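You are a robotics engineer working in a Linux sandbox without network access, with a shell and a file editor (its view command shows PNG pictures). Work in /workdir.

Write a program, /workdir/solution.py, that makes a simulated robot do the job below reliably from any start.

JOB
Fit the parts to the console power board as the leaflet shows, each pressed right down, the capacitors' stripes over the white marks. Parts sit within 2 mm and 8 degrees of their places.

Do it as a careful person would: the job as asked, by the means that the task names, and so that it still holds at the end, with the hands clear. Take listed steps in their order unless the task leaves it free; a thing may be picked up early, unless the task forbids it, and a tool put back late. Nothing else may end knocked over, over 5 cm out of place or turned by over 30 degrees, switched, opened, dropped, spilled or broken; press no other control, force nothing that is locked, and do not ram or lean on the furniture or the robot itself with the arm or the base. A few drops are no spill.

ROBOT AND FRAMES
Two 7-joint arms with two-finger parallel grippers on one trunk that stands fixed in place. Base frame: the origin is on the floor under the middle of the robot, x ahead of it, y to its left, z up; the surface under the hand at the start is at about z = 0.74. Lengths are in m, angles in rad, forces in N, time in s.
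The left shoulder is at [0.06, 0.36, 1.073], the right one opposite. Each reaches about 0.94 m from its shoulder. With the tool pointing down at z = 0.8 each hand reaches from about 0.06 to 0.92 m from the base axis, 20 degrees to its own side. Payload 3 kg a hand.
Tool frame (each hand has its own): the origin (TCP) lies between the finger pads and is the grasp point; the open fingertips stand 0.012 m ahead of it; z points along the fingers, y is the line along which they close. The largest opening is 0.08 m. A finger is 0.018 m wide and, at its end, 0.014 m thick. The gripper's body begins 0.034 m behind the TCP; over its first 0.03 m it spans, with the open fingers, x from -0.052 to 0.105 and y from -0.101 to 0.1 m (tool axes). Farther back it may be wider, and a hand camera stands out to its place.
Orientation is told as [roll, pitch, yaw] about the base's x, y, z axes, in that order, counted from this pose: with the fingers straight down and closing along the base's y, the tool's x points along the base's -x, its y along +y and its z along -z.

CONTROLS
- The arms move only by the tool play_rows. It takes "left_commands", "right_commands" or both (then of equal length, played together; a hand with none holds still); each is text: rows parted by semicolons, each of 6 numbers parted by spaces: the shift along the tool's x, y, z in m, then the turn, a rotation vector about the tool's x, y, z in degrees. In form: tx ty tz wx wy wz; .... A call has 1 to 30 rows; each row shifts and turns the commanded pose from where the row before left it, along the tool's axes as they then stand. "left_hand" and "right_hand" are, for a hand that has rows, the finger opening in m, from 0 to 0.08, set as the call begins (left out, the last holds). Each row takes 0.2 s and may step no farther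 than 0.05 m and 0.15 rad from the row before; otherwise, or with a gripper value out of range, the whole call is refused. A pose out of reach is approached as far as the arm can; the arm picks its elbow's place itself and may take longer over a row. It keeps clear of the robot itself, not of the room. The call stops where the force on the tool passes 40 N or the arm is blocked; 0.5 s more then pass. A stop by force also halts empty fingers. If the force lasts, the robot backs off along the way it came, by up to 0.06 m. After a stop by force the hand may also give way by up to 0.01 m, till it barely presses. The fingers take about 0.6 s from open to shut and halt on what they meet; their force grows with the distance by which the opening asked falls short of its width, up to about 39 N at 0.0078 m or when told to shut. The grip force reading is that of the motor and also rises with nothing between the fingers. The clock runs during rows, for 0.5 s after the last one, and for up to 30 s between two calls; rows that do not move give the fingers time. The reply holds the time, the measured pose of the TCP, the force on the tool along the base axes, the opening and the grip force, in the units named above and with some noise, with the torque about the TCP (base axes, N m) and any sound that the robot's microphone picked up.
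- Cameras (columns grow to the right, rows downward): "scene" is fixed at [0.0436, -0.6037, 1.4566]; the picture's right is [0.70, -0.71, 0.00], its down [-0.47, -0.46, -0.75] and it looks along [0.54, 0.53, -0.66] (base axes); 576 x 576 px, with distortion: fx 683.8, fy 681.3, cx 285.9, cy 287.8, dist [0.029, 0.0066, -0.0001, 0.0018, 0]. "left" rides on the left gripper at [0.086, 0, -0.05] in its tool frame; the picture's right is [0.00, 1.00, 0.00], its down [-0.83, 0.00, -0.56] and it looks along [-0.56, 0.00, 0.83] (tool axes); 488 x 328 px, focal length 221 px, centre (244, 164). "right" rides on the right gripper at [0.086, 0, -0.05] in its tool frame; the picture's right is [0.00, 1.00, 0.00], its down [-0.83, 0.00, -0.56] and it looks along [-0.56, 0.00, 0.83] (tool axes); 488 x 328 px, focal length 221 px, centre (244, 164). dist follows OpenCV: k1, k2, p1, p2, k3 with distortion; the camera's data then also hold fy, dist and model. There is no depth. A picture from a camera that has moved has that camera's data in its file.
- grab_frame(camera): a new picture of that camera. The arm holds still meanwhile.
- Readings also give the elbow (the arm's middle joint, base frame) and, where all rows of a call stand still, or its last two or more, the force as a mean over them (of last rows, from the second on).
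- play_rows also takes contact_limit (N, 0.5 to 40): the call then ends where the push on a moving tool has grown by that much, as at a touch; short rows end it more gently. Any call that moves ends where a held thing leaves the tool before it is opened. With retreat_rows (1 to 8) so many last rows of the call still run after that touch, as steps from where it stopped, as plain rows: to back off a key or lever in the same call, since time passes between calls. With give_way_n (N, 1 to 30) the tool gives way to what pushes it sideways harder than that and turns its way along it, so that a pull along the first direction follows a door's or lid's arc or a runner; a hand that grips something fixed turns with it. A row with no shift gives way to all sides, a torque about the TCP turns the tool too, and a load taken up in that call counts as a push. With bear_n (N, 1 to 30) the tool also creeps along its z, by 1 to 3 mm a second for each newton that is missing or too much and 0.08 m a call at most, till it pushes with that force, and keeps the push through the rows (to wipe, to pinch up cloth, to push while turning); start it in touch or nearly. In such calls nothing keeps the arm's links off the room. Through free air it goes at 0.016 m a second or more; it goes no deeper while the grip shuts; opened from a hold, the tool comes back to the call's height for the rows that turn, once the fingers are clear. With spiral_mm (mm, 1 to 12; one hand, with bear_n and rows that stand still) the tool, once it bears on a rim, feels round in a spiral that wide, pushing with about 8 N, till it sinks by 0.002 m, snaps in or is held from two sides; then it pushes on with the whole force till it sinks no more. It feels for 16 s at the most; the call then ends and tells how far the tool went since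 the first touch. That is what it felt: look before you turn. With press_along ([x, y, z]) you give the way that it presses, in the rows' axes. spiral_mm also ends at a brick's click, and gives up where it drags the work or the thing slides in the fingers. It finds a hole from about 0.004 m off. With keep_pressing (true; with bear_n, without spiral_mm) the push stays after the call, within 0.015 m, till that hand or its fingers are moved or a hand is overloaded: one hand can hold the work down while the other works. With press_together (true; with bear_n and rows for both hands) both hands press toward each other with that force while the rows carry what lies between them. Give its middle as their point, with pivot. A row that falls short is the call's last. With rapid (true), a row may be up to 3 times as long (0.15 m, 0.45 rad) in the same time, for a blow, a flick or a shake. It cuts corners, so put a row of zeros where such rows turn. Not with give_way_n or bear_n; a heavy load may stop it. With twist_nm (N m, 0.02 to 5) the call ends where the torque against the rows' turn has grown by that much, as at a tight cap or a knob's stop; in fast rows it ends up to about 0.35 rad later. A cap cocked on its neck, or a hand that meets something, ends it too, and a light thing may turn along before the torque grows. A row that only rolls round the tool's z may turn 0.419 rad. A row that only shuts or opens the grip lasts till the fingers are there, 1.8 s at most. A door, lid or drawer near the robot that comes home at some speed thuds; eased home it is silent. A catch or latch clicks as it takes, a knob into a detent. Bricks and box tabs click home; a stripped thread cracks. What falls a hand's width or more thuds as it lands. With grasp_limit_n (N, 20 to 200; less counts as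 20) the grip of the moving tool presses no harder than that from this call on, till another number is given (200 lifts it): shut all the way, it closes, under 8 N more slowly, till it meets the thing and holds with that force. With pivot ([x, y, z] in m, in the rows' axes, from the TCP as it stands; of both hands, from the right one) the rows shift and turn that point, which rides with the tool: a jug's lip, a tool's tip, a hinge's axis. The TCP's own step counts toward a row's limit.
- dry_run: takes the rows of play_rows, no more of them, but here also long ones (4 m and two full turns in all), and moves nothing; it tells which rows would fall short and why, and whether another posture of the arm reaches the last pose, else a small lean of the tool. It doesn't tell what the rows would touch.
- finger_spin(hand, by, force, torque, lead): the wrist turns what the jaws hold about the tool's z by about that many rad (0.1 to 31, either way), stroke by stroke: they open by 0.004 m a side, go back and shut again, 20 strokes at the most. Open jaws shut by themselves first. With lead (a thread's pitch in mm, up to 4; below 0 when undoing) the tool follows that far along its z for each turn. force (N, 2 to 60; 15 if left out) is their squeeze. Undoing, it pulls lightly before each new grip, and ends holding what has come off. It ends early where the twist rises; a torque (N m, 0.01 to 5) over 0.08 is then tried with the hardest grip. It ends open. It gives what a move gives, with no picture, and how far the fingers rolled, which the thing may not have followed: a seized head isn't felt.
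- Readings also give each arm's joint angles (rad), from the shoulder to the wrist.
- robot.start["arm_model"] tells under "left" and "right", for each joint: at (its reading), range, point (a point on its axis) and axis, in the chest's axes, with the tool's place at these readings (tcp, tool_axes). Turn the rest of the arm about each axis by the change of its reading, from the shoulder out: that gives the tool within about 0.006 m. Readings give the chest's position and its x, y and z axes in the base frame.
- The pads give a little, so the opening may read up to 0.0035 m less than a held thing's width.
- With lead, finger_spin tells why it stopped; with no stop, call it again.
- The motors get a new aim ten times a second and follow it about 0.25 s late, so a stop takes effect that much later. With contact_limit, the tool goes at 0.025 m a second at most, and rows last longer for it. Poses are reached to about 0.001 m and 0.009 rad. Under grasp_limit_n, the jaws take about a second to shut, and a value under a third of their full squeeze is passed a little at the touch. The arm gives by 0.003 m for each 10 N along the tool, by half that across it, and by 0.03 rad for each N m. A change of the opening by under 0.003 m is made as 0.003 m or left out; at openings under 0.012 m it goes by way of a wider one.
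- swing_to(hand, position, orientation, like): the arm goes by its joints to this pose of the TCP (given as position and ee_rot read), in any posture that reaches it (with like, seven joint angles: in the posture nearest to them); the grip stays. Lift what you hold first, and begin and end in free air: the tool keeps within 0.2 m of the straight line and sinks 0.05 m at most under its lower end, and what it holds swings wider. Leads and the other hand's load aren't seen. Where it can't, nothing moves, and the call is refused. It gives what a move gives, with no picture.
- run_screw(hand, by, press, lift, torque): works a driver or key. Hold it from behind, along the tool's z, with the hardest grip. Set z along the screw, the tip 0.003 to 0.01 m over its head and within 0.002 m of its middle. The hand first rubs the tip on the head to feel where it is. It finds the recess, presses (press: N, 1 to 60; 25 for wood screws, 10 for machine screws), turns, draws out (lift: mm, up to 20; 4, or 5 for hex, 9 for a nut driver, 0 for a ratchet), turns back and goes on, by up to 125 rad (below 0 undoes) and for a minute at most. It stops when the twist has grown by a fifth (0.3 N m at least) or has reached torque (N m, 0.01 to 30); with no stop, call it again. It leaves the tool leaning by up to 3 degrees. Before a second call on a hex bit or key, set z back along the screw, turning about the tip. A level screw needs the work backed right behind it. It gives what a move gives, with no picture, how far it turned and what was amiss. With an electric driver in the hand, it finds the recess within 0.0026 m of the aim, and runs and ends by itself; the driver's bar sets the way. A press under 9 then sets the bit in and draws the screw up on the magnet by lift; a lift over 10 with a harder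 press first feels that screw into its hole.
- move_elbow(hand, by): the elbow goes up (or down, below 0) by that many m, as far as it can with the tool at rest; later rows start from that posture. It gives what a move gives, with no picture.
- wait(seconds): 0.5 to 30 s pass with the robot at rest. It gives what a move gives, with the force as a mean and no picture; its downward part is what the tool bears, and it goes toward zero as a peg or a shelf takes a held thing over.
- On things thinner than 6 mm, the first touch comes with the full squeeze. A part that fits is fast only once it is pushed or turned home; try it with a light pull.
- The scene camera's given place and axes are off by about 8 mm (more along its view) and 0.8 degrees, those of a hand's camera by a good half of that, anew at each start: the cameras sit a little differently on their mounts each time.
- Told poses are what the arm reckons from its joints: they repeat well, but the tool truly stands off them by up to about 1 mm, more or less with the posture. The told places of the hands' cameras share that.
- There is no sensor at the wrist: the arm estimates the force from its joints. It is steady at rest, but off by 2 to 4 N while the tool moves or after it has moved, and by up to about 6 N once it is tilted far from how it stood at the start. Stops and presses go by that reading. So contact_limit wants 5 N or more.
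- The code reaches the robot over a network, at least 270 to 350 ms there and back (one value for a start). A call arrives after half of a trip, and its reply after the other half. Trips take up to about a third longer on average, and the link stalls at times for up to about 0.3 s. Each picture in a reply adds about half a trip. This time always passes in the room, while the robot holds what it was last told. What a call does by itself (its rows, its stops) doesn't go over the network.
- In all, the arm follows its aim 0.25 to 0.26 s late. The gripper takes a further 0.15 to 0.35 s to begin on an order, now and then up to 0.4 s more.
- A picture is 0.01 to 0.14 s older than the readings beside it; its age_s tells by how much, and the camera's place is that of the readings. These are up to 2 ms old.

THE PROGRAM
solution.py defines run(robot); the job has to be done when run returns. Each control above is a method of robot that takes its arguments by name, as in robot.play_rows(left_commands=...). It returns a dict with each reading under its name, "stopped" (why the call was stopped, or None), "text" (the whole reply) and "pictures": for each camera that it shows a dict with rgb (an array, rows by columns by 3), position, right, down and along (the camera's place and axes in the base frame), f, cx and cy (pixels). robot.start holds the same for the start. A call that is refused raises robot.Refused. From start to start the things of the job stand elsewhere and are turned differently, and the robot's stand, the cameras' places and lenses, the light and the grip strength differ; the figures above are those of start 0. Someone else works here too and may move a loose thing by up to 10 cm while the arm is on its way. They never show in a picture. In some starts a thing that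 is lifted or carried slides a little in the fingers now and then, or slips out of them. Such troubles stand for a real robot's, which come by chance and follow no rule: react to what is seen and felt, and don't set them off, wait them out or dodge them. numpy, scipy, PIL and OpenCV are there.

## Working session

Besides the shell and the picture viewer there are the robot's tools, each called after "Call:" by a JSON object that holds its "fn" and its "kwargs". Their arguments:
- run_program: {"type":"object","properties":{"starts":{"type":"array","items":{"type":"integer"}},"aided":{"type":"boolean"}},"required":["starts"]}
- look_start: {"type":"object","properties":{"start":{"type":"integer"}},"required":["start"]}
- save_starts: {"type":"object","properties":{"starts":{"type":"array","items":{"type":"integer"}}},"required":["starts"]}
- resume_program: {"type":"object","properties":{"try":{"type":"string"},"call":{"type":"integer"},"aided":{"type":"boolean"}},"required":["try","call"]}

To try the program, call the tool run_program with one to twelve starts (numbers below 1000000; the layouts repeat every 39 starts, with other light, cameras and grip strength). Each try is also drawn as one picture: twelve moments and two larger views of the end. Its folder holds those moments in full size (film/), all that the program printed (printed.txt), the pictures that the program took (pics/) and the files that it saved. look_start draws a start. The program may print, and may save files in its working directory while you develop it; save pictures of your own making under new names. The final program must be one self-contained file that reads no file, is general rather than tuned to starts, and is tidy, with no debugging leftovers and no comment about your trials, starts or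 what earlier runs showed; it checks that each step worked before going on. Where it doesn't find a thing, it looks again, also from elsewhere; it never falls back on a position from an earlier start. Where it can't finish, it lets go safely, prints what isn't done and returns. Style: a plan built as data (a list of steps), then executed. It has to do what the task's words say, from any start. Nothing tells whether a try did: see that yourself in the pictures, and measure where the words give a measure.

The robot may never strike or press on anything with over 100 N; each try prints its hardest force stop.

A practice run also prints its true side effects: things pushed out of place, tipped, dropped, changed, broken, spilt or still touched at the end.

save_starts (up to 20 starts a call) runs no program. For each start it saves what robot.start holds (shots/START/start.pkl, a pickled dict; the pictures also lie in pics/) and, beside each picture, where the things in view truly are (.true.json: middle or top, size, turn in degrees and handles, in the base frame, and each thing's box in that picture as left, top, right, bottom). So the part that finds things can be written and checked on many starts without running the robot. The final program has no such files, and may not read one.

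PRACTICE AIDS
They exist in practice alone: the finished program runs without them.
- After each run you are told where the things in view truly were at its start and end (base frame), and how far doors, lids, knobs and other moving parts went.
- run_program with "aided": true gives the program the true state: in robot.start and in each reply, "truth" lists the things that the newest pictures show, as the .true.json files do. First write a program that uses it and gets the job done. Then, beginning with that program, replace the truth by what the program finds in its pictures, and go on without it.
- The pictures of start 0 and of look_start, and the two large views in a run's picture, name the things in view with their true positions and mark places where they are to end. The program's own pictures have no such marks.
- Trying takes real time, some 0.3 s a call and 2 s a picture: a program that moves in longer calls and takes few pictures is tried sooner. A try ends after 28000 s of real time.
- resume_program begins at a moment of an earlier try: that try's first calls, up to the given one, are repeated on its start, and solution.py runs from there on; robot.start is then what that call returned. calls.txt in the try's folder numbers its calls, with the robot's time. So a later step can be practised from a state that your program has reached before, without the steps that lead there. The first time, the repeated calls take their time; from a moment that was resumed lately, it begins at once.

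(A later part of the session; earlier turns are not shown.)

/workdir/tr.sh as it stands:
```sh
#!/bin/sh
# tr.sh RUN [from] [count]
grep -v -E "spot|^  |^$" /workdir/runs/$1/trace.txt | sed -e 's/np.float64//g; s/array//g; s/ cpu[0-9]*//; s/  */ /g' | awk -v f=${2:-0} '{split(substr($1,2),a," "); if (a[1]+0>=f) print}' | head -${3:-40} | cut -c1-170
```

```bash
cd /workdir && cat src/85_fitter.py
```

```text
# ------------------------------------------------------------------------- handling the parts

TOUCH = 7.0                 # N, the least push that the arms tell from their own noise
PRESS = 25.0                # N, to push a part home
GIVE = 0.15 * MM            # by which an arm yields to each newton across its tool
PULL = 4.5 * MM             # of lift, which pulls with about 13 N on a part that does not follow
HOVER = 36 * MM             # of a part's underside over the board, before it goes down
SHADE = 0.45                # how much darker than usual a part may show under a hand
MOST_MOVES = 30             # for one footprint
MOST_SURVEYS = 4            # of the whole table, for one footprint
MOST_MISSES = 4             # with one hold on a part
PALM_SHAPE = Shape(box(21, 101, (-140, -34), "other"))


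def in_hand(arm, view):
    """A view in the frame of the tool that holds a part, with that hand hiding what it covers."""
    view = replace(view, camera=inverse(arm.tool) @ view.camera, dim=SHADE)
    fingers, window = finger_shape(arm.opening), (0, 0, *view.hidden.shape[::-1])
    labels = draw(fingers, inverse(view.camera), view.lens, window)[0]
    jaws = np.array([0] + [material == "black" for material in fingers.materials], np.uint8)[labels]
    view.ground = GROUNDS.index("jaw") * cv2.dilate(jaws, np.ones((3, 3), np.uint8))
    if view.hand != arm.hand:
        palm = draw(PALM_SHAPE, inverse(view.camera), view.lens, window)[1]
        view.hidden = np.max([view.hidden, palm, finger_nearness(view, np.eye(4), arm.opening)], 0)
    return view


def grip_freedom(load):
    """How a part may sit between two flat pads: options for fitting it in the tool frame."""
    spin = 15 if KINDS[load.name].round else 0.5
    return {"axes": frame(load.pose[:3, 2], np.cross(Y, load.pose[:3, 2])), "spread": (4, 2, 4, 0.5, 3, spin)}


def refitted_in_hand(load, views, tilts):
    """A held part as the views show it, which may have swung between the pads by about one of these angles."""
    def swung(angle):
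        return replace(load, pose=pose(rotation=turn(Y, angle)) @ load.pose)

    options = [fitted_part(swung(angle), views, **grip_freedom(swung(angle))) for angle in tilts]
    return max(options, key=lambda part: part.gain - 0.5 * angle_between(part.pose, load.pose))


def sought_in_hand(load, views):
    """A held part as the views show it, which may have slid any way between the pads."""
    shifts = [reach * MM * turn(Y, angle) @ X for reach, step in ((0, 360), (7, 60), (14, 45)) for angle in range(0, 360, step)]
    options = [refitted_in_hand(replace(load, pose=shifted(load.pose, shift)), views, (0, 30, -30)) for shift in shifts]
    return max(options, key=lambda part: part.gain * (1 - 10 * np.linalg.norm(part.middle - load.middle)))


def held_grasp(arm):
    return Grasp(inverse(arm.load.pose), round(arm.span + 0.8 * MM, 4), 1.0)


class Fitter(Worker):
    """Takes the parts from the table, turns them over between the hands and presses them into the board."""

    def __init__(self, robot):
        super().__init__(robot)
        self.detours = 0            # how often a part was laid down again on the way to the present footprint
        self.surveys = 0            # how often the table was searched for its part

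    def fit(self, place):
        """Work towards one footprint, move by move, until its part is home."""
        self.detours = self.setbacks = self.surveys = 0
        self.bench.fumbles = []
        for arm in self.arms:
            arm.mishaps = []
        for _ in range(MOST_MOVES):
            try:
                self.advance(Planner(self.bench, self.arms, place, SET_DOWN_COST * (1 + self.detours)))
            except Trouble as trouble:
                trace("TROUBLE", trouble)  # DBG
                self.setbacks += 1
                self.errand[0].mishaps.append(self.errand[1])
                for arm in self.arms:
                    arm.misses += 1
                self.recover()
            if place in self.bench.fitted:
                return
            if self.surveys >= MOST_SURVEYS and not self.bench.candidates(PLACES[place][0]) and not any(arm.load for arm in self.arms):
                raise Trouble(f"the {PLACES[place][0]} for {place} is nowhere to be seen")
        raise Trouble(f"the {PLACES[place][0]} did not go into {place}")

    def advance(self, planner):
        """Make the move that the state of the hands calls for."""
        arm = next((arm for arm in self.arms if arm.load), None)
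        if arm is None:
            parts, litter = self.bench.candidates(planner.name), self.bench.near(self.bench.seat(planner.place)[:3, 3])
            if self.rig.missing:
                return self.search_round()
            if litter and self.setbacks % 4 < 3:
                return self.clear_away(litter[0], planner)
            return self.fetch(planner, parts) if parts else self.search_table(planner.name)
        if arm.load.name == planner.name and arm.misses < MOST_MISSES:
            if seatings(self.bench, arm, planner.place, [held_grasp(arm)], 0.3 * MM):
                return self.insert(arm, planner.place)
            taker = self.rig.other(arm)
            cost, giving, taking = best_pair([held_grasp(arm)], planner.finals[taker.hand], 1.8 * MM)
            meeting = meeting_pose(self.bench, arm, giving, taker, taking) if cost < planner.detour + 1.5 else None
            if meeting is not None:
                return self.hand_over(arm, meeting, taking, planner.finals[taker.hand])
        return self.set_down(arm, planner)

    def nearest_arm(self, point):
        return self.rig.arms["left" if point[1] > 0 else "right"]

    def search_round(self):
        """Look for a part round the point at which it went missing."""
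        bench, (name, point), self.rig.missing = self.bench, self.rig.missing, None
        point, known = np.r_[point[:2], bench.tray[2, 3]], len(bench.candidates(name))
        trace("search round", name, point * 1e3)  # DBG
        views = self.look_around(self.nearest_arm(point), point, 0, (0.22, 0.28), 3)
        keep("search", views, bench=bench, name=name, point=point)  # DBG
        centre = apply(inverse(bench.tray), point)[:2]
        bench.discover(views, centre, (0.16, 0.16))
        if len(bench.candidates(name)) <= known:
            bench.comb(name, views, centre, (0.085, 0.085))

    def search_table(self, name):
        """Map the whole table anew, each time from other sides, and comb it for a part that does not show."""
        bench, self.surveys = self.bench, self.surveys + 1
        trace("search table", name)  # DBG
        views = [view for arm in self.arms for view in self.survey(arm, (0, 40, -40)[self.surveys % 3])]
        bench.locate_leaflet(views)
        bench.locate_tray(views)
        views = [bench.backdrop(view) for view in views]
        views += self.look_around(self.nearest_arm(bench.board[:3, 3]), bench.board[:3, 3], 90 * (self.surveys % 2), (0.22, 0.28))
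        keep("survey", views, bench=bench, name=name)  # DBG
        bench.loose = []
        bench.discover(views, *TABLE_REGION)
        for region in ((apply(inverse(bench.tray), bench.board[:3, 3])[:2], BOARD_HALF + 15 * MM), TABLE_REGION):
            if not bench.candidates(name):
                bench.comb(name, views, *region)

    def fetch(self, planner, parts):
        """Have a close look at the handiest of these parts, then pick it up or make room for that."""
        (_, arm, grasp), part = min(((planner.choose(part), part) for part in parts), key=lambda option: option[0][0])
        point = part.middle
        yaw = yaw_and_lean(part.pose @ grasp.pose)[0] if grasp else 0
        views = self.look_around(arm or self.nearest_arm(point), point, yaw, (0.135, 0.18, 0.24))
        keep("review", views, before=part, bench=self.bench)  # DBG
        known = len(self.bench.candidates(planner.name))
        part = self.bench.review(views, part)
        if part is None:
            if len(self.bench.candidates(planner.name)) < known:
                self.rig.missing = planner.name, point
            raise Trouble("the part is not where it was")
        cost, arm, grasp = planner.choose(part)
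        trace("fetch", planner.place, round(cost, 1), arm and arm.hand, grasp and (grasp.pose[:3, 3] * 1e3, grasp.pose[:3, 2], round(grasp.hold, 2), grasp.opening))  # DBG
        if cost > planner.detour + 3.5:
            cost, arm, grasp = min((cost, arm, grasp), planner.snatch(part), key=lambda option: option[0])
            trace("  or", round(cost, 1), grasp and (grasp.rough, yaw_and_lean(part.pose @ grasp.pose), grasp.width, grasp.opening))  # DBG
            effort, *way = planner.push(part)
            trace("  push would cost", round(effort, 1))  # DBG
            if effort < cost:
                return self.push(part, *way)
        if grasp is not None:
            return self.pick(arm, part, grasp)
        neighbours = [other for other in self.bench.near(part.middle) if other.name != part.name]
        if neighbours and planner.detour:
            return self.clear_away(neighbours[self.setbacks % len(neighbours)], planner)
        raise Trouble(f"the {part.name} cannot be got at")

    def clear_away(self, part, planner):
        """Fetch a part that lies in the way; unless it is the one that is wanted, the next move lays it aside."""
        place = next(place for place, (kind, _) in PLACES.items() if kind == part.name)
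        trace("clear away", part.name, part.middle * 1e3)  # DBG
        self.fetch(planner if part.name == planner.name else Planner(self.bench, self.arms, place, 0.0), [part])

    def pick(self, arm, part, grasp):
        rig, bench = self.rig, self.bench
        self.go(arm, part.pose @ grasp.pose @ pose(-APPROACH * Z), grasp.opening)
        view = replace(bench.backdrop(rig.look(arm)), dim=SHADE)
        if not part.planted and bench.best_views([view], part.middle):
            fresh = fitted_part(part, [view], spread=(3, 3, 0.3, 0.5, 0.5, 5), stages=(2, 1, 1, 0, 0))
            keep("hover", [view], before=part, after=fresh)  # DBG
            trace("  hover", (fresh.middle - part.middle) * 1e3, round(angle_between(fresh.pose, part.pose), 1), round(fresh.gain), round(fresh.share, 2))  # DBG
            if fresh.share > 0.4 * part.share and np.linalg.norm(fresh.middle - part.middle) < 4 * MM:
                part.pose = fresh.pose
            elif not arm.bad_luck(arm.tool):
                raise Trouble("the part has moved")
        goal = part.pose @ grasp.pose
        try:
            self.close_in(arm, goal)
            slack = arm.force
            self.take_hold(arm, part, grasp)
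            self.draw_out(arm, slack)
        except Trouble:
            bench.fumbles.append(goal)
            self.let_go(arm, grasp.opening)
            raise
        bench.loose.remove(part)
        arm.misses += MOST_MISSES * grasp.rough
        rig.slide(arm, shifted(arm.aim, 0.055 * Z))

    def draw_out(self, arm, slack):
        """Ease a part off the table; if its pins stick in a pad, work them loose by twisting under a light pull."""
        start = shifted(arm.aim, GIVE * np.clip((arm.force - slack) * (1, 1, 0), -20, 20))
        upright = (start @ arm.load.pose)[2, 2] > 0.9
        for _ in range(12):
            goal = shifted(start, (arm.tool[2, 3] + PULL - start[2, 3]) * Z)
            self.rig.play(arm, [between(arm.aim, goal, 0.5), goal, goal])
            trace("  draw out", arm.force - slack, round((goal[2, 3] - arm.tool[2, 3]) * 1e3, 1), round((goal[2, 3] - start[2, 3]) * 1e3, 1))  # DBG
            if goal[2, 3] - arm.tool[2, 3] < 0.55 * PULL or arm.force[2] - slack[2] > -6:
                return
            if not upright:
                break
            axis = apply(goal, arm.load.middle)
            angles = ((8, 16, 16, 8, 0, -8, -16, -16, -8, 0) * 3)
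            self.rig.play(arm, [pose(axis - turn(Z, angle) @ axis, turn(Z, angle)) @ goal for angle in angles])
            arm.misses = 1
        raise Trouble("the part is stuck")

    def close_in(self, arm, goal):
        """Bring open fingers round a part, feeling for anything in their way."""
        self.rig.slide(arm, goal @ pose(-24 * MM * Z))
        self.rig.settle(arm, goal @ pose(-24 * MM * Z))
        reply = self.rig.play(arm, straight(arm.aim, goal, 0.005), contact_limit=TOUCH)
        trace("  close in", to_vector(inverse(goal) @ arm.tool)[:3] * 1e3)  # DBG
        if not reply["stopped"]:
            self.rig.settle(arm, goal)
        if distance(arm.tool, goal) > 2.5 * MM:
            raise Trouble("the fingers met something on their way")

    def take_hold(self, arm, part, grasp):
        """Shut the fingers and make sure that the part is between them."""
        self.rig.grip(arm, 0.0)
        trace("  grip", round(arm.opening * 1e3, 1), "of", grasp.width * 1e3)  # DBG
        if not (0.45 if grasp.rough else 0.6) * grasp.width - 1 * MM < arm.opening < grasp.width + 3 * MM:
            raise Trouble("the fingers did not meet the part")
        x, _, z = (inverse(arm.tool) @ part.pose @ grasp.pose)[:3, 3]
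        arm.load = replace(part, pose=pose((x, 0, z)) @ inverse(grasp.pose), planted=False)
        arm.span, arm.misses = arm.opening, int(arm.opening > grasp.width + 2 * MM)

    def let_go(self, arm, opening):
        """Open the fingers this far and draw them back."""
        arm.load = None
        self.rig.grip(arm, opening)
        self.rig.slide(arm, arm.aim @ pose(-APPROACH * Z))

    def measure(self, arm, before, views):
        """Bring what was known of a held part up to date from views in its holder's frame."""
        part = refitted_in_hand(before, views, (0, 20, -20))
        slid = np.linalg.norm(part.middle - before.middle) > 4 * MM or part.pose[:3, 2] @ before.pose[:3, 2] < 0.99
        if slid or arm.misses or not part.credible:
            views = [*views, in_hand(arm, self.rig.look(arm, False))]
            part = sought_in_hand(before, views)
        arm.load = best_way_round(part, views, **grip_freedom(part))
        part = arm.load  # DBG
        trace("  measure", to_vector(part.pose @ inverse(before.pose))[3:] * 57.3, (part.middle - before.middle) * 1e3, round(part.gain), round(part.share, 2))  # DBG
        keep("measure", views, before=before, after=part, tool=arm.tool, opening=arm.opening, hand=arm.hand)  # DBG

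    def hand_over(self, giver, meeting, taking, choices):
        """Pass a part to the other hand, which takes it from its top."""
        rig, taker = self.rig, self.rig.other(giver)
        trace("meet", apply(inverse(self.bench.tray), (meeting @ taking.pose)[:3, 3]) * 1e3)  # DBG
        self.go(giver, meeting @ inverse(giver.load.pose))
        ready = meeting @ taking.pose @ pose(-APPROACH * Z)
        asides = [ready @ pose((0, side * 0.045, -0.01)) for side in (1, -1)]
        room = gaps(HAND_BODY + finger_solids(OPEN), asides, giver.solids().at(giver.tool) + self.bench.obstacles(), 0.06)
        sights = [[pose(point) for point in np.linspace(apply(T, CAMERA_PLACE), meeting[:3, 3], 12)] for T in asides]
        sights = [gaps(solid(1, 1, 1), line, HAND_BODY.at(giver.tool), 0.012).min() for line in sights]
        views = []
        for stop in (asides[np.argmax(np.minimum(room, 0.02) + 0.5 * np.array(sights) + 0.1 * room)], ready):
            self.travel(taker, stop, taking.opening)
            views.append(in_hand(giver, rig.look(taker, False)))
        self.measure(giver, giver.load, views)
        part_pose = giver.tool @ giver.load.pose
        choices = [grasp for grasp in choices if angle_between(part_pose @ grasp.pose, taker.aim) < 50]
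        _, _, taking = best_pair([held_grasp(giver)], within_reach(taker, choices, part_pose), 1.2 * MM)
        if taking is None:
            raise Trouble("the part sits otherwise in the fingers than was planned")
        goal = part_pose @ taking.pose
        trace("hand over", taking.pose[:3, 3] * 1e3, taking.pose[:3, 1], round(taking.hold, 2))  # DBG
        self.travel(taker, goal @ pose(-APPROACH * Z), taking.opening)
        try:
            self.close_in(taker, goal)
            self.take_hold(taker, replace(giver.load, pose=part_pose), taking)
        except Trouble:
            self.let_go(taker, taking.opening)
            raise
        self.let_go(giver, max(giver.span + 8 * MM, NARROWEST))

    def inspect(self, arm):
        """Show a held part to the other hand's camera from two sides, and from more while it is in doubt."""
        viewer, side, before = self.rig.other(arm), arm.side, arm.load
        height = KINDS[before.name].size[2] * MM
        rotation, sight = turn(X, 52 * side) @ pointing(-75 * side), turn(X, 40 * side) @ -Z
        turns = [turn(X, -50 * side) @ pointing(yaw * side) for yaw in (-40, 40, 140, 95, -90)]
        for spot, _ in handling_spots(self.bench, before.name):
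            point = spot + 0.12 * Z
            post = pose(point - (0.105 + 0.7 * height) * sight - rotation @ CAMERA_PLACE, rotation)
            stances = [pose(point - R @ apply(before.pose, 0.3 * height * Z), R) for R in turns]
            stances = [T for T in stances if arm.strain_at(T) < 0.8 and gaps(arm.solids(), T, self.bench.obstacles())[0] > 8 * MM]
            if len(stances) > 2 and viewer.strain_at(post) < 0.8 and gaps(viewer.solids(), post, self.bench.obstacles())[0] > 8 * MM:
                break
        else:
            raise Trouble("there is no room to look at the part")
        trace("inspect", apply(inverse(self.bench.tray), point) * 1e3, len(stances))  # DBG
        self.go(arm, stances[0])
        self.travel(viewer, post, OPEN)
        views = [in_hand(arm, self.rig.look(viewer, False))]
        for stance in stances[1:]:
            if (path := self.route(arm, stance)) is not None:
                self.rig.move(arm, path)
                views.append(in_hand(arm, self.rig.look(viewer, False)))
                self.measure(arm, before, views)
                if min(arm.load.end_lead, arm.load.spin_lead) >= SURE and arm.load.credible:
                    return

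    def as_held(self, arm, view):
        """The held part as the holder's own picture shows it, or None if it has slid in the fingers."""
        own, load = in_hand(arm, view), arm.load
        part = refitted_in_hand(load, [own], (0,))
        before, after = (own.project(apply(T, KINDS[load.name].shape.corners))[0] for T in (load.pose, part.pose))
        shift = np.linalg.norm(np.mean(after - before, 0))
        keep("slide", [own], before=load, after=part, tool=arm.tool)  # DBG
        trace("  slide", round(shift, 1), (part.middle - load.middle) * 1e3, to_vector(part.pose @ inverse(load.pose))[3:] * 57.3, round(part.share, 2))  # DBG
        return part if shift < 5.5 and angle_between(part.pose, load.pose) < 8 and part.credible else None

    def insert(self, arm, place):
        """Set the held part on its footprint and press it home."""
        rig, bench = self.rig, self.bench
        checked = arm.misses > 0 or arm.load.spin_lead < SURE
        if checked:
            self.inspect(arm)
        ways = seatings(bench, arm, place, [held_grasp(arm)], 0.3 * MM)
        if not ways:
            raise Trouble("the part sits otherwise in the fingers than was planned")
        grasp, seat = ways[0]
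        self.go(arm, shifted(seat @ grasp.pose, HOVER * Z))
        view, hold = rig.look(arm, False), inverse(bench.board) @ seat
        if seen := self.as_held(arm, view):
            spin = to_vector(inverse(arm.load.pose) @ seen.pose)[5] * KINDS[seen.name].round
            hold = hold @ from_vector(np.r_[np.zeros(5), -spin / 2])
        elif not checked:
            raise Trouble("the part has slid in the fingers")
        if not self.track_board(arm, view):
            self.find_board_again(arm)
            self.go(arm, shifted(bench.board @ hold @ grasp.pose, HOVER * Z))
        if not self.press_home(arm, bench.board @ hold @ grasp.pose):
            rig.slide(arm, shifted(arm.aim, HOVER * Z))
            raise Trouble("the pins did not find their holes")
        bench.fitted.append(place)
        self.let_go(arm, grasp.opening)
        if not rig.snapped:
            print(f"The part on {place} holds fast, but was not heard to snap home.")
        view = rig.look(arm)
        self.track_board(arm, view)
        keep("seated", [view], before=Part(PLACES[place][0], bench.board @ hold), bench=bench)  # DBG
        trace("FITTED", place)  # DBG

    def press_home(self, arm, goal):
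        """Lower the held part until the tool is at its goal, feeling for the holes; tell whether it went in."""
        rig = self.rig
        rig.snapped = False
        rig.slide(arm, shifted(goal, 26 * MM * Z))
        rig.settle(arm, shifted(goal, 26 * MM * Z))
        if not rig.play(arm, straight(arm.aim, shifted(goal, 9 * MM * Z), 0.005), contact_limit=TOUCH)["stopped"]:
            rig.settle(arm, shifted(goal, 8.5 * MM * Z))
        trace("  above", (arm.tool[:3, 3] - goal[:3, 3]) * 1e3)  # DBG
        if arm.tool[2, 3] - goal[2, 3] > 14 * MM:
            return False
        rig.play(arm, [arm.aim] * 3, bear_n=PRESS, spiral_mm=4, press_along=list(-arm.aim[2, :3]))
        trace("  pressed", (arm.tool[:3, 3] - goal[:3, 3]) * 1e3, arm.force)  # DBG
        return self.see_home(arm, goal)

    def see_home(self, arm, goal):
        """After a press that may have gone wrong, either get the part home (True) or draw it off the board (False)."""
        if not self.rig.snapped and arm.tool[2, 3] - goal[2, 3] < 1.5 * MM:
            self.drive_in(arm, goal, 0.0)
        for sway in (3 * MM, 5 * MM):
            if not self.rig.snapped:
                if self.comes_free(arm):
                    return False
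                self.drive_in(arm, goal, sway)
        return True

    def drive_in(self, arm, goal, sway):
        """Right a part that stands aslant in its holes, push it straight down and rock it round by so much."""
        bearing, deep = shifted(arm.aim, -2 * MM * Z), shifted(goal, -9 * MM * Z)
        corners = [arm.aim, bearing, shifted(goal, (bearing[2, 3] - goal[2, 3]) * Z), deep]
        path = [between(*leg, (row + 1) / rows) for *leg, rows in zip(corners, corners[1:], (2, 5, 8)) for row in range(rows)]
        path += [shifted(deep, sway * turn(Z, angle) @ X) for angle in range(0, 361, 30)] + [deep] * 2
        if not self.rig.play(arm, path, contact_limit=PRESS + 10)["stopped"]:
            arm.aim = deep
        trace("  driven in", (arm.tool[:3, 3] - goal[:3, 3]) * 1e3, arm.force, self.rig.snapped)  # DBG
        self.rig.play(arm, [arm.tool])

    def comes_free(self, arm):
        """Lift the held part a little off the board; if the board comes along, put both down again."""
        start, views = arm.aim, []
        for lift in (0, 12 * MM):
            self.rig.slide(arm, shifted(start, lift * Z), 0.004)
            views.append(self.past_load(arm, self.rig.look(arm, False)))
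        likeness = self.bench.board_likeness(views, apply(start, arm.load.middle))
        trace("  comes free", likeness)  # DBG
        keep("lift", views, bench=self.bench, point=apply(start, arm.load.middle))  # DBG
        if likeness < 0.5:
            self.rig.play(arm, straight(arm.aim, start, 0.003), contact_limit=TOUCH)
        return likeness >= 0.5

    def past_load(self, arm, view):
        """A view of the bench in which the held part, if any, hides what lies behind it."""
        view = self.bench.backdrop(view)
        if arm.load:
            local = inverse(view.camera) @ arm.tool @ arm.load.pose
            held = draw(KINDS[arm.load.name].shape, local, view.lens, (0, 0, *view.hidden.shape[::-1]))[1]
            view.hidden = np.maximum(view.hidden, held)
        return view

    def track_board(self, arm, view):
        """Follow the board in a view that the held part may partly block; False if it is not where it was."""
        view = self.past_load(arm, view)
        keep("footprint", [view], bench=self.bench)  # DBG
        return self.bench.track_board(view)

    def find_board_again(self, arm):
        """Look at the board from higher up, and follow it if it has been moved."""
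        bench, before = self.bench, self.bench.board
        views = [self.look_from(arm, viewpoint(before[:3, 3], 0.22, pointing(yaw, 10))) for yaw in (30, -30)]
        views = [view for view in views if view]
        if views:
            bench.locate_board(views)
            trace("board again", to_vector(inverse(before) @ bench.board) * 1e3)  # DBG
            keep("board", views, bench=bench, old=before)  # DBG
            if distance(before, bench.board) < 3 * MM and angle_between(before, bench.board) < 1.5:
                bench.board = before

    def set_down(self, arm, planner):
        """Lay the held part on a free patch of the mat, turned so that it is easy to take again."""
        bench, load = self.bench, arm.load
        body, obstacles, middle = part_solids(load.name), bench.obstacles(), KINDS[load.name].middle
        spots = [(u, v) for v in (-0.1, -0.075, -0.03, 0.02) for u in np.arange(-0.29, 0.3, 0.029)]
        spots = [apply(bench.tray, (*spot, 0)) for spot in sorted(spots, key=lambda spot: -spot[1] + 0.3 * abs(spot[0]))]
        spots = [spot for spot in spots if gaps(solid(34, 34, (1, 60), round=True), pose(spot), obstacles)[0] > 0]
        options = []
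        hand = HAND_BODY + finger_solids(min(arm.span + 16 * MM, OPEN), arm.span)
        for spot, pitch, yaw in itertools.product(spots[:10:2], resting_pitches(load), (0, 90, -90, 45, -45, 180)):
            lying = pose(rotation=pointing(yaw, pitch)) @ load.pose
            for fall, limit in itertools.product(np.array([0, 4, 8, 14, 22]) * MM, (50, 40, 30, 20)):
                held = pose(rotation=pointing(yaw, np.clip(pitch, -limit, limit)))
                goal, rest = (shifted(T, spot - (*apply(posed, middle)[:2], body.at(posed).extent(Z)[0] - lift))
                              for T, posed, lift in ((held, held @ load.pose, fall), (lying, lying, 0)))
                if gaps(hand, shifted(goal, 2 * MM * Z), obstacles)[0] > 0 and gaps(HAND_BODY, goal, obstacles)[0] > 5 * MM:
                    cost = 0.05 * max(0.0, abs(pitch) - limit) + 400 * fall + arm.strain_at(goal) + 2 * arm.bad_luck(goal)
                    options += [(cost, goal, Part(load.name, rest, share=1.0))] if np.isfinite(cost) else []
                    break
        if not options:
            raise Trouble("there is no free place to lay the part")
        options = sorted(options, key=lambda option: option[0])[:8]
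        if planner and load.name == planner.name:
            options.sort(key=lambda option: option[0] + planner.choose(option[2])[0])
        cost, goal, part = options[0]
        trace("set down", round(cost, 1), apply(inverse(bench.tray), part.middle) * 1e3, yaw_and_lean(goal))  # DBG
        self.go(arm, shifted(goal, 0.04 * Z))
        for _ in range(2):
            if distance(arm.tool, goal) > 5 * MM:
                self.rig.play(arm, straight(arm.aim, goal, 0.004) + [goal], contact_limit=TOUCH)
        bench.loose.append(part)
        self.detours += 1
        self.let_go(arm, min(arm.span + 16 * MM, OPEN))

    def push(self, part, arm, shove, shift):
        """Shove a part that the fingers cannot get round to a freer place."""
        trace("push", arm.hand, shift * 1e3, yaw_and_lean(shove.start), shove.opening, shove.drags)  # DBG
        rig, start = self.rig, shove.start
        self.go(arm, start @ pose(-APPROACH * Z), shove.opening)
        try:
            self.close_in(arm, start)
            if shove.drags:
                rig.play(arm, straight(arm.aim, shifted(start, -8 * MM * Z), 0.002), contact_limit=TOUCH)
                trace("  on top", (arm.tool[:3, 3] - start[:3, 3]) * 1e3, arm.force)  # DBG
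                rig.play(arm, [shifted(arm.tool, -1.5 * MM * Z)])
                trace("  bearing", (arm.tool[:3, 3] - start[:3, 3]) * 1e3, arm.force)  # DBG
            goal = shifted(arm.aim, shift * (1 + (not shove.drags) * 4 * MM / np.linalg.norm(shift)))
            rig.play(arm, straight(arm.aim, goal, 0.0012 if shove.drags else 0.003), contact_limit=TOUCH + 3)
            trace("  shoved", (arm.tool[:3, 3] - goal[:3, 3]) * 1e3, arm.force)  # DBG
            part.pose = shifted(part.pose, shift + (arm.tool[:3, 3] - goal[:3, 3]) * (1, 1, 0))
            rig.slide(arm, shifted(arm.aim, 8 * MM * Z) if shove.drags else between(arm.aim, start, 0.1))
        finally:
            rig.slide(arm, arm.aim @ pose(-APPROACH * Z))

    def stand_clear(self):
        """Lay down whatever a hand still holds, and take both hands away."""
        for arm in self.arms:
            for _ in range(3):
                with suppress(Trouble):
                    if arm.load:
                        self.set_down(arm, None)
                self.recover()
        for arm in sorted(self.arms, key=lambda arm: -arm.tool[2, 3]):
            self.park(arm)
```

```bash
cd /workdir && ./tr.sh 035_start134 200 60; tail -30 runs/035_start134/trace.txt | cut -c1-200; sed -n '340,420p' runs/035_start134/calls.txt | cut -c1-120
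```

```text
[200 422s] draw out [-0.3 1.2 -2.6] -0.3 4.8
[201 424s] meet [ 0. -60. 85.]
[209 435s] spin 212 57 180 had 399 now 235
[209 435s] ends 212 137 had 307 now 155
[209 435s] measure [0.11 1.07 0.12] [-0.14 -0.58 0.4 ] 106 0.41
[209 435s] hand over [ 0. 0. 14.5] [-1. 0. 0.] 1.0
[213 441s] settle [ 0.89 -0.44 -0.61 -0.07 0.28 0.15] [ 0.1 0.25 0.18 0.12 -0.11 -0.16]
[214 443s] close in [-0.26 -0.22 0.18]
[215 445s] grip 17.4 of 18.0
[223 463s] slide 0.9 [ 0.99 0.31 -1.21] [-0.08 1.18 0.03] 0.65
[223 463s] mark C3 [0.44 0.58] 0.91 0.15
[223 463s] mark Q1 [0.5 0.56] 0.89 0.21
[223 463s] mark T1 [0.46 0.41] 0.89 0.19
[223 463s] mark L1 [0.47 0.7 ] 0.77 0.19
[223 463s] mark J1 [0.23 0.55] 0.86 0.13
[223 463s] mark D1 [0.45 0.71] 0.77 0.16
[223 463s] mark C2 [0.36 0.58] 0.87 0.13
[223 463s] board moved [ 0.38 0.54 -0.05] 7
[226 468s] settle [-0.39 -0.28 -0.9 -0.11 -0.11 -0.05] [ 0.01 0.32 0.2 -0.11 -0.11 -0.05]
[226 468s] above [-0.01 0.32 8.3 ]
[227 471s] reply: stopped in row 3 (left hand): it sank and bears again, or is held from two sides; the commanded pose is now th ['the left tool went since the first touc
[227 471s] pressed [-0.11 0.32 -0.5 ] [-0.8 -0.5 2.1]
[230 476s] mark C3 [ 0.31 -0.01] 0.92 0.15
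[230 476s] mark Q1 [0.29 0.15] 0.86 0.22
[230 476s] mark T1 [0.44 0.12] 0.89 0.19
[230 476s] mark C1 [-0.22 -0.12] 0.65 0.19
[230 476s] mark RV1 [ 0. -0.12] 0.77 0.16
[230 476s] mark D1 [0.21 0.04] 0.72 0.17
[230 476s] mark C2 [ 0.14 -0.21] 0.87 0.14
[230 476s] board moved [0.13 0.03 0.13] 7
[230 476s] FITTED J1
[239 494s] ends 743 737 had 0 now 6
[239 494s] review film capacitor [ 556.74 -269.71 752.81] [0.01 1. 0.02] 377 0.66 False 999
[239 494s] fetch C1 1.4 right (([ 0. , 11.3 , -1.37]), ([-0. , -0.98, 0.21]), (0.23), (0.04))
[243 508s] hover [-0.48 0.36 -0.1 ] 0.3 349 0.68
[245 511s] settle [-0.63 0.45 0.04 -0.07 0.09 0.07] [ 0.2 0.07 0.88 -0.18 0.09 0.07]
[246 512s] settle [ 0.2 0.07 0.88 -0.18 0.09 0.07] [-0.2 -0.2 -0.16 0.54 -0.3 -0.04]
[247 514s] close in [ 0.01 -0.12 -0.61]
[248 515s] settle [ 0.01 -0.12 -0.61 0.42 -0.3 -0.04] [ 0.27 0.01 -0.77 -0.19 0.09 0.02]
[249 516s] settle [ 0.27 0.01 -0.77 -0.19 0.09 0.02] [-0.53 -0.24 0.85 -0.08 0.09 0.02]
[250 519s] grip 25.2 of 26.0
[251 520s] draw out [-0.1 0.6 -1.6] 0.6 3.8
[252 522s] meet [ 0. -60. 150.]
[260 536s] ends 459 473 had 6 now -8
[260 536s] measure [ 0.09 -179.55 -0.08] [ 0.82 0.71 -1.26] 232 0.62
[260 536s] TROUBLE the part sits otherwise in the fingers than was planned
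[260 536s] set down 0.0 [ 29. -100. 5.51] ((90.0), ([ 0.22, -0. , 0. ]))
[265 554s] reply: stopped in row 12 (right hand): the force on the tool changed by as much as was asked; the commanded pose now []
[268 558s] dry: (row 6: joint 5, 6 at its end (1 is at the shoulder); short by 0.01 m and 0.035 rad; another posture of the arm reaches the last pose)
[269 558s] dry: (row 8: joint 5, 6 at its end (1 is at the shoulder); short by 0.034 m and 0.122 rad; another posture of the arm reaches the last pose)
[270 558s] dry: (row 8: joint 5, 6 at its end (1 is at the shoulder); short by 0.009 m and 0.035 rad; another posture of the arm reaches the last pose)
[271 558s] dry: (row 4: joint 5, 6, 7 at its end (1 is at the shoulder); short by 0.011 m and 0.0 rad; another posture of the arm reaches the last pose)
[272 558s] dry: (row 4: joint 5, 6, 7 at its end (1 is at the shoulder); short by 0.011 m and 0.0 rad; another posture of the arm reaches the last pose)
[273 558s] dry: (row 8: joint 5, 6 at its end (1 is at the shoulder); short by 0.033 m and 0.122 rad; another posture of the arm reaches the last pose)
[274 558s] dry: (row 5: joint 5, 6 at its end (1 is at the shoulder); short by 0.011 m and 0.035 rad; another posture of the arm reaches the last pose)
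[275 558s] dry: (row 7: joint 5, 6 at its end (1 is at the shoulder); short by 0.033 m and 0.105 rad; another posture of the arm reaches the last pose)
[276 558s] dry: (row 6: joint 5, 6 at its end (1 is at the shoulder); short by 0.018 m and 0.087 rad; another posture of the arm reaches the last pose)
[277 558s] dry: (row 6: joint 5, 6 at its end (1 is at the shoulder); short by 0.018 m and 0.087 rad; another posture of the arm reaches the last pose)
[278 558s] dry: (row 7: joint 5, 6 at its end (1 is at the shoulder); short by 0.008 m and 0.052 rad; another posture of the arm reaches the last pose)
[279 558s] dry: (row 4: joint 5, 6 at its end (1 is at the shoulder); short by 0.009 m and 0.052 rad; another posture of the arm reaches the last pose)
  File "solution.py", line 2383, in fetch
    views = self.look_around(arm or self.nearest_arm(point), point, yaw, (0.135, 0.18, 0.24))
  File "solution.py", line 2169, in look_around
    if all(sight @ taken < np.cos(np.radians(apart)) for taken in sights) and (view := self.look_from(viewer, goal)):
                                                                                       ~~~~~~~~~~~~~~^^^^^^^^^^^^^^
  File "solution.py", line 2147, in look_from
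    self.go(arm, goal, None if load else OPEN)
    ~~~~~~~^^^^^^^^^^^^^^^^^^^^^^^^^^^^^^^^^^^
  File "solution.py", line 2098, in go
    self.park(other)
    ~~~~~~~~~^^^^^^^
  File "solution.py", line 2114, in park
    self.back_off(arm)
    ~~~~~~~~~~~~~^^^^^
  File "solution.py", line 2122, in back_off
    return self.travel(arm, pose((min(x, 0.5), y + arm.side * aside, np.clip(z + lift, 0.93, 1.05)), rotation))
           ~~~~~~~~~~~^^^^^^^^^^^^^^^^^^^^^^^^^^^^^^^^^^^^^^^^^^^^^^^^^^^^^^^^^^^^^^^^^^^^^^^^^^^^^^^^^^^^^^^^^
  File "solution.py", line 2127, in travel
    path = self.route(arm, goal, opening)
  File "solution.py", line 2089, in route
    if outline not in tried and self.rig.can_follow(arm, path):
                                ~~~~~~~~~~~~~~~~~~~^^^^^^^^^^^
  File "solution.py", line 1178, in can_follow
    text = self.robot.dry_run(**arm.rows(path[::-int(np.ceil(len(path) / 30))][::-1]))["text"]
           ~~~~~~~~~~~~~~~~~~^^^^^^^^^^^^^^^^^^^^^^^^^^^^^^^^^^^^^^^^^^^^^^^^^^^^^^^^^
  File "solution.py", line 2822, in call
    raise RuntimeError("call budget")
RuntimeError: call budget

[1051 558s cpu100] end
340 588.7 s dry_run
341 589.1 s dry_run
342 589.5 s dry_run
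343 589.9 s dry_run
344 590.3 s dry_run
345 590.8 s dry_run
346 591.2 s dry_run
347 591.7 s dry_run
348 592.1 s dry_run
349 592.5 s dry_run
350 592.9 s dry_run
351 593.3 s dry_run
352 593.8 s dry_run
353 594.2 s dry_run
354 594.6 s dry_run
355 595.0 s dry_run
356 595.4 s dry_run
357 595.8 s dry_run
358 596.3 s dry_run
359 596.7 s dry_run
360 597.2 s dry_run
361 597.5 s dry_run
362 597.9 s dry_run
363 598.4 s dry_run
364 598.9 s dry_run
365 599.2 s dry_run
366 599.6 s dry_run
367 600.0 s dry_run
368 600.4 s dry_run
369 600.8 s dry_run
370 601.2 s dry_run
371 601.7 s dry_run
372 602.1 s dry_run
373 602.6 s dry_run
374 603.0 s dry_run
375 603.4 s dry_run
376 603.9 s dry_run
377 604.2 s dry_run
378 604.6 s dry_run
379 605.1 s dry_run
380 605.5 s dry_run
381 606.0 s dry_run
382 606.4 s dry_run
383 606.8 s dry_run
384 607.2 s dry_run
385 607.6 s dry_run
386 608.1 s dry_run
387 608.5 s dry_run
388 609.0 s dry_run
389 609.4 s dry_run
390 609.8 s dry_run
391 610.2 s dry_run
392 610.6 s dry_run
393 611.1 s dry_run
394 611.5 s dry_run
395 611.9 s dry_run
396 612.4 s dry_run
397 612.8 s dry_run
398 613.2 s dry_run
399 613.6 s dry_run
400 614.2 s dry_run
401 614.6 s dry_run
402 615.0 s dry_run
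403 615.5 s dry_run
404 615.9 s dry_run
405 616.3 s dry_run
406 616.7 s dry_run
407 617.2 s dry_run
408 617.5 s dry_run
409 618.0 s dry_run
410 618.4 s dry_run
411 618.8 s dry_run
412 619.2 s dry_run
413 619.6 s dry_run
414 620.0 s dry_run
415 620.4 s dry_run
416 620.8 s dry_run
417 621.3 s dry_run
418 621.7 s dry_run
419 622.0 s dry_run
420 622.4 s dry_run
```

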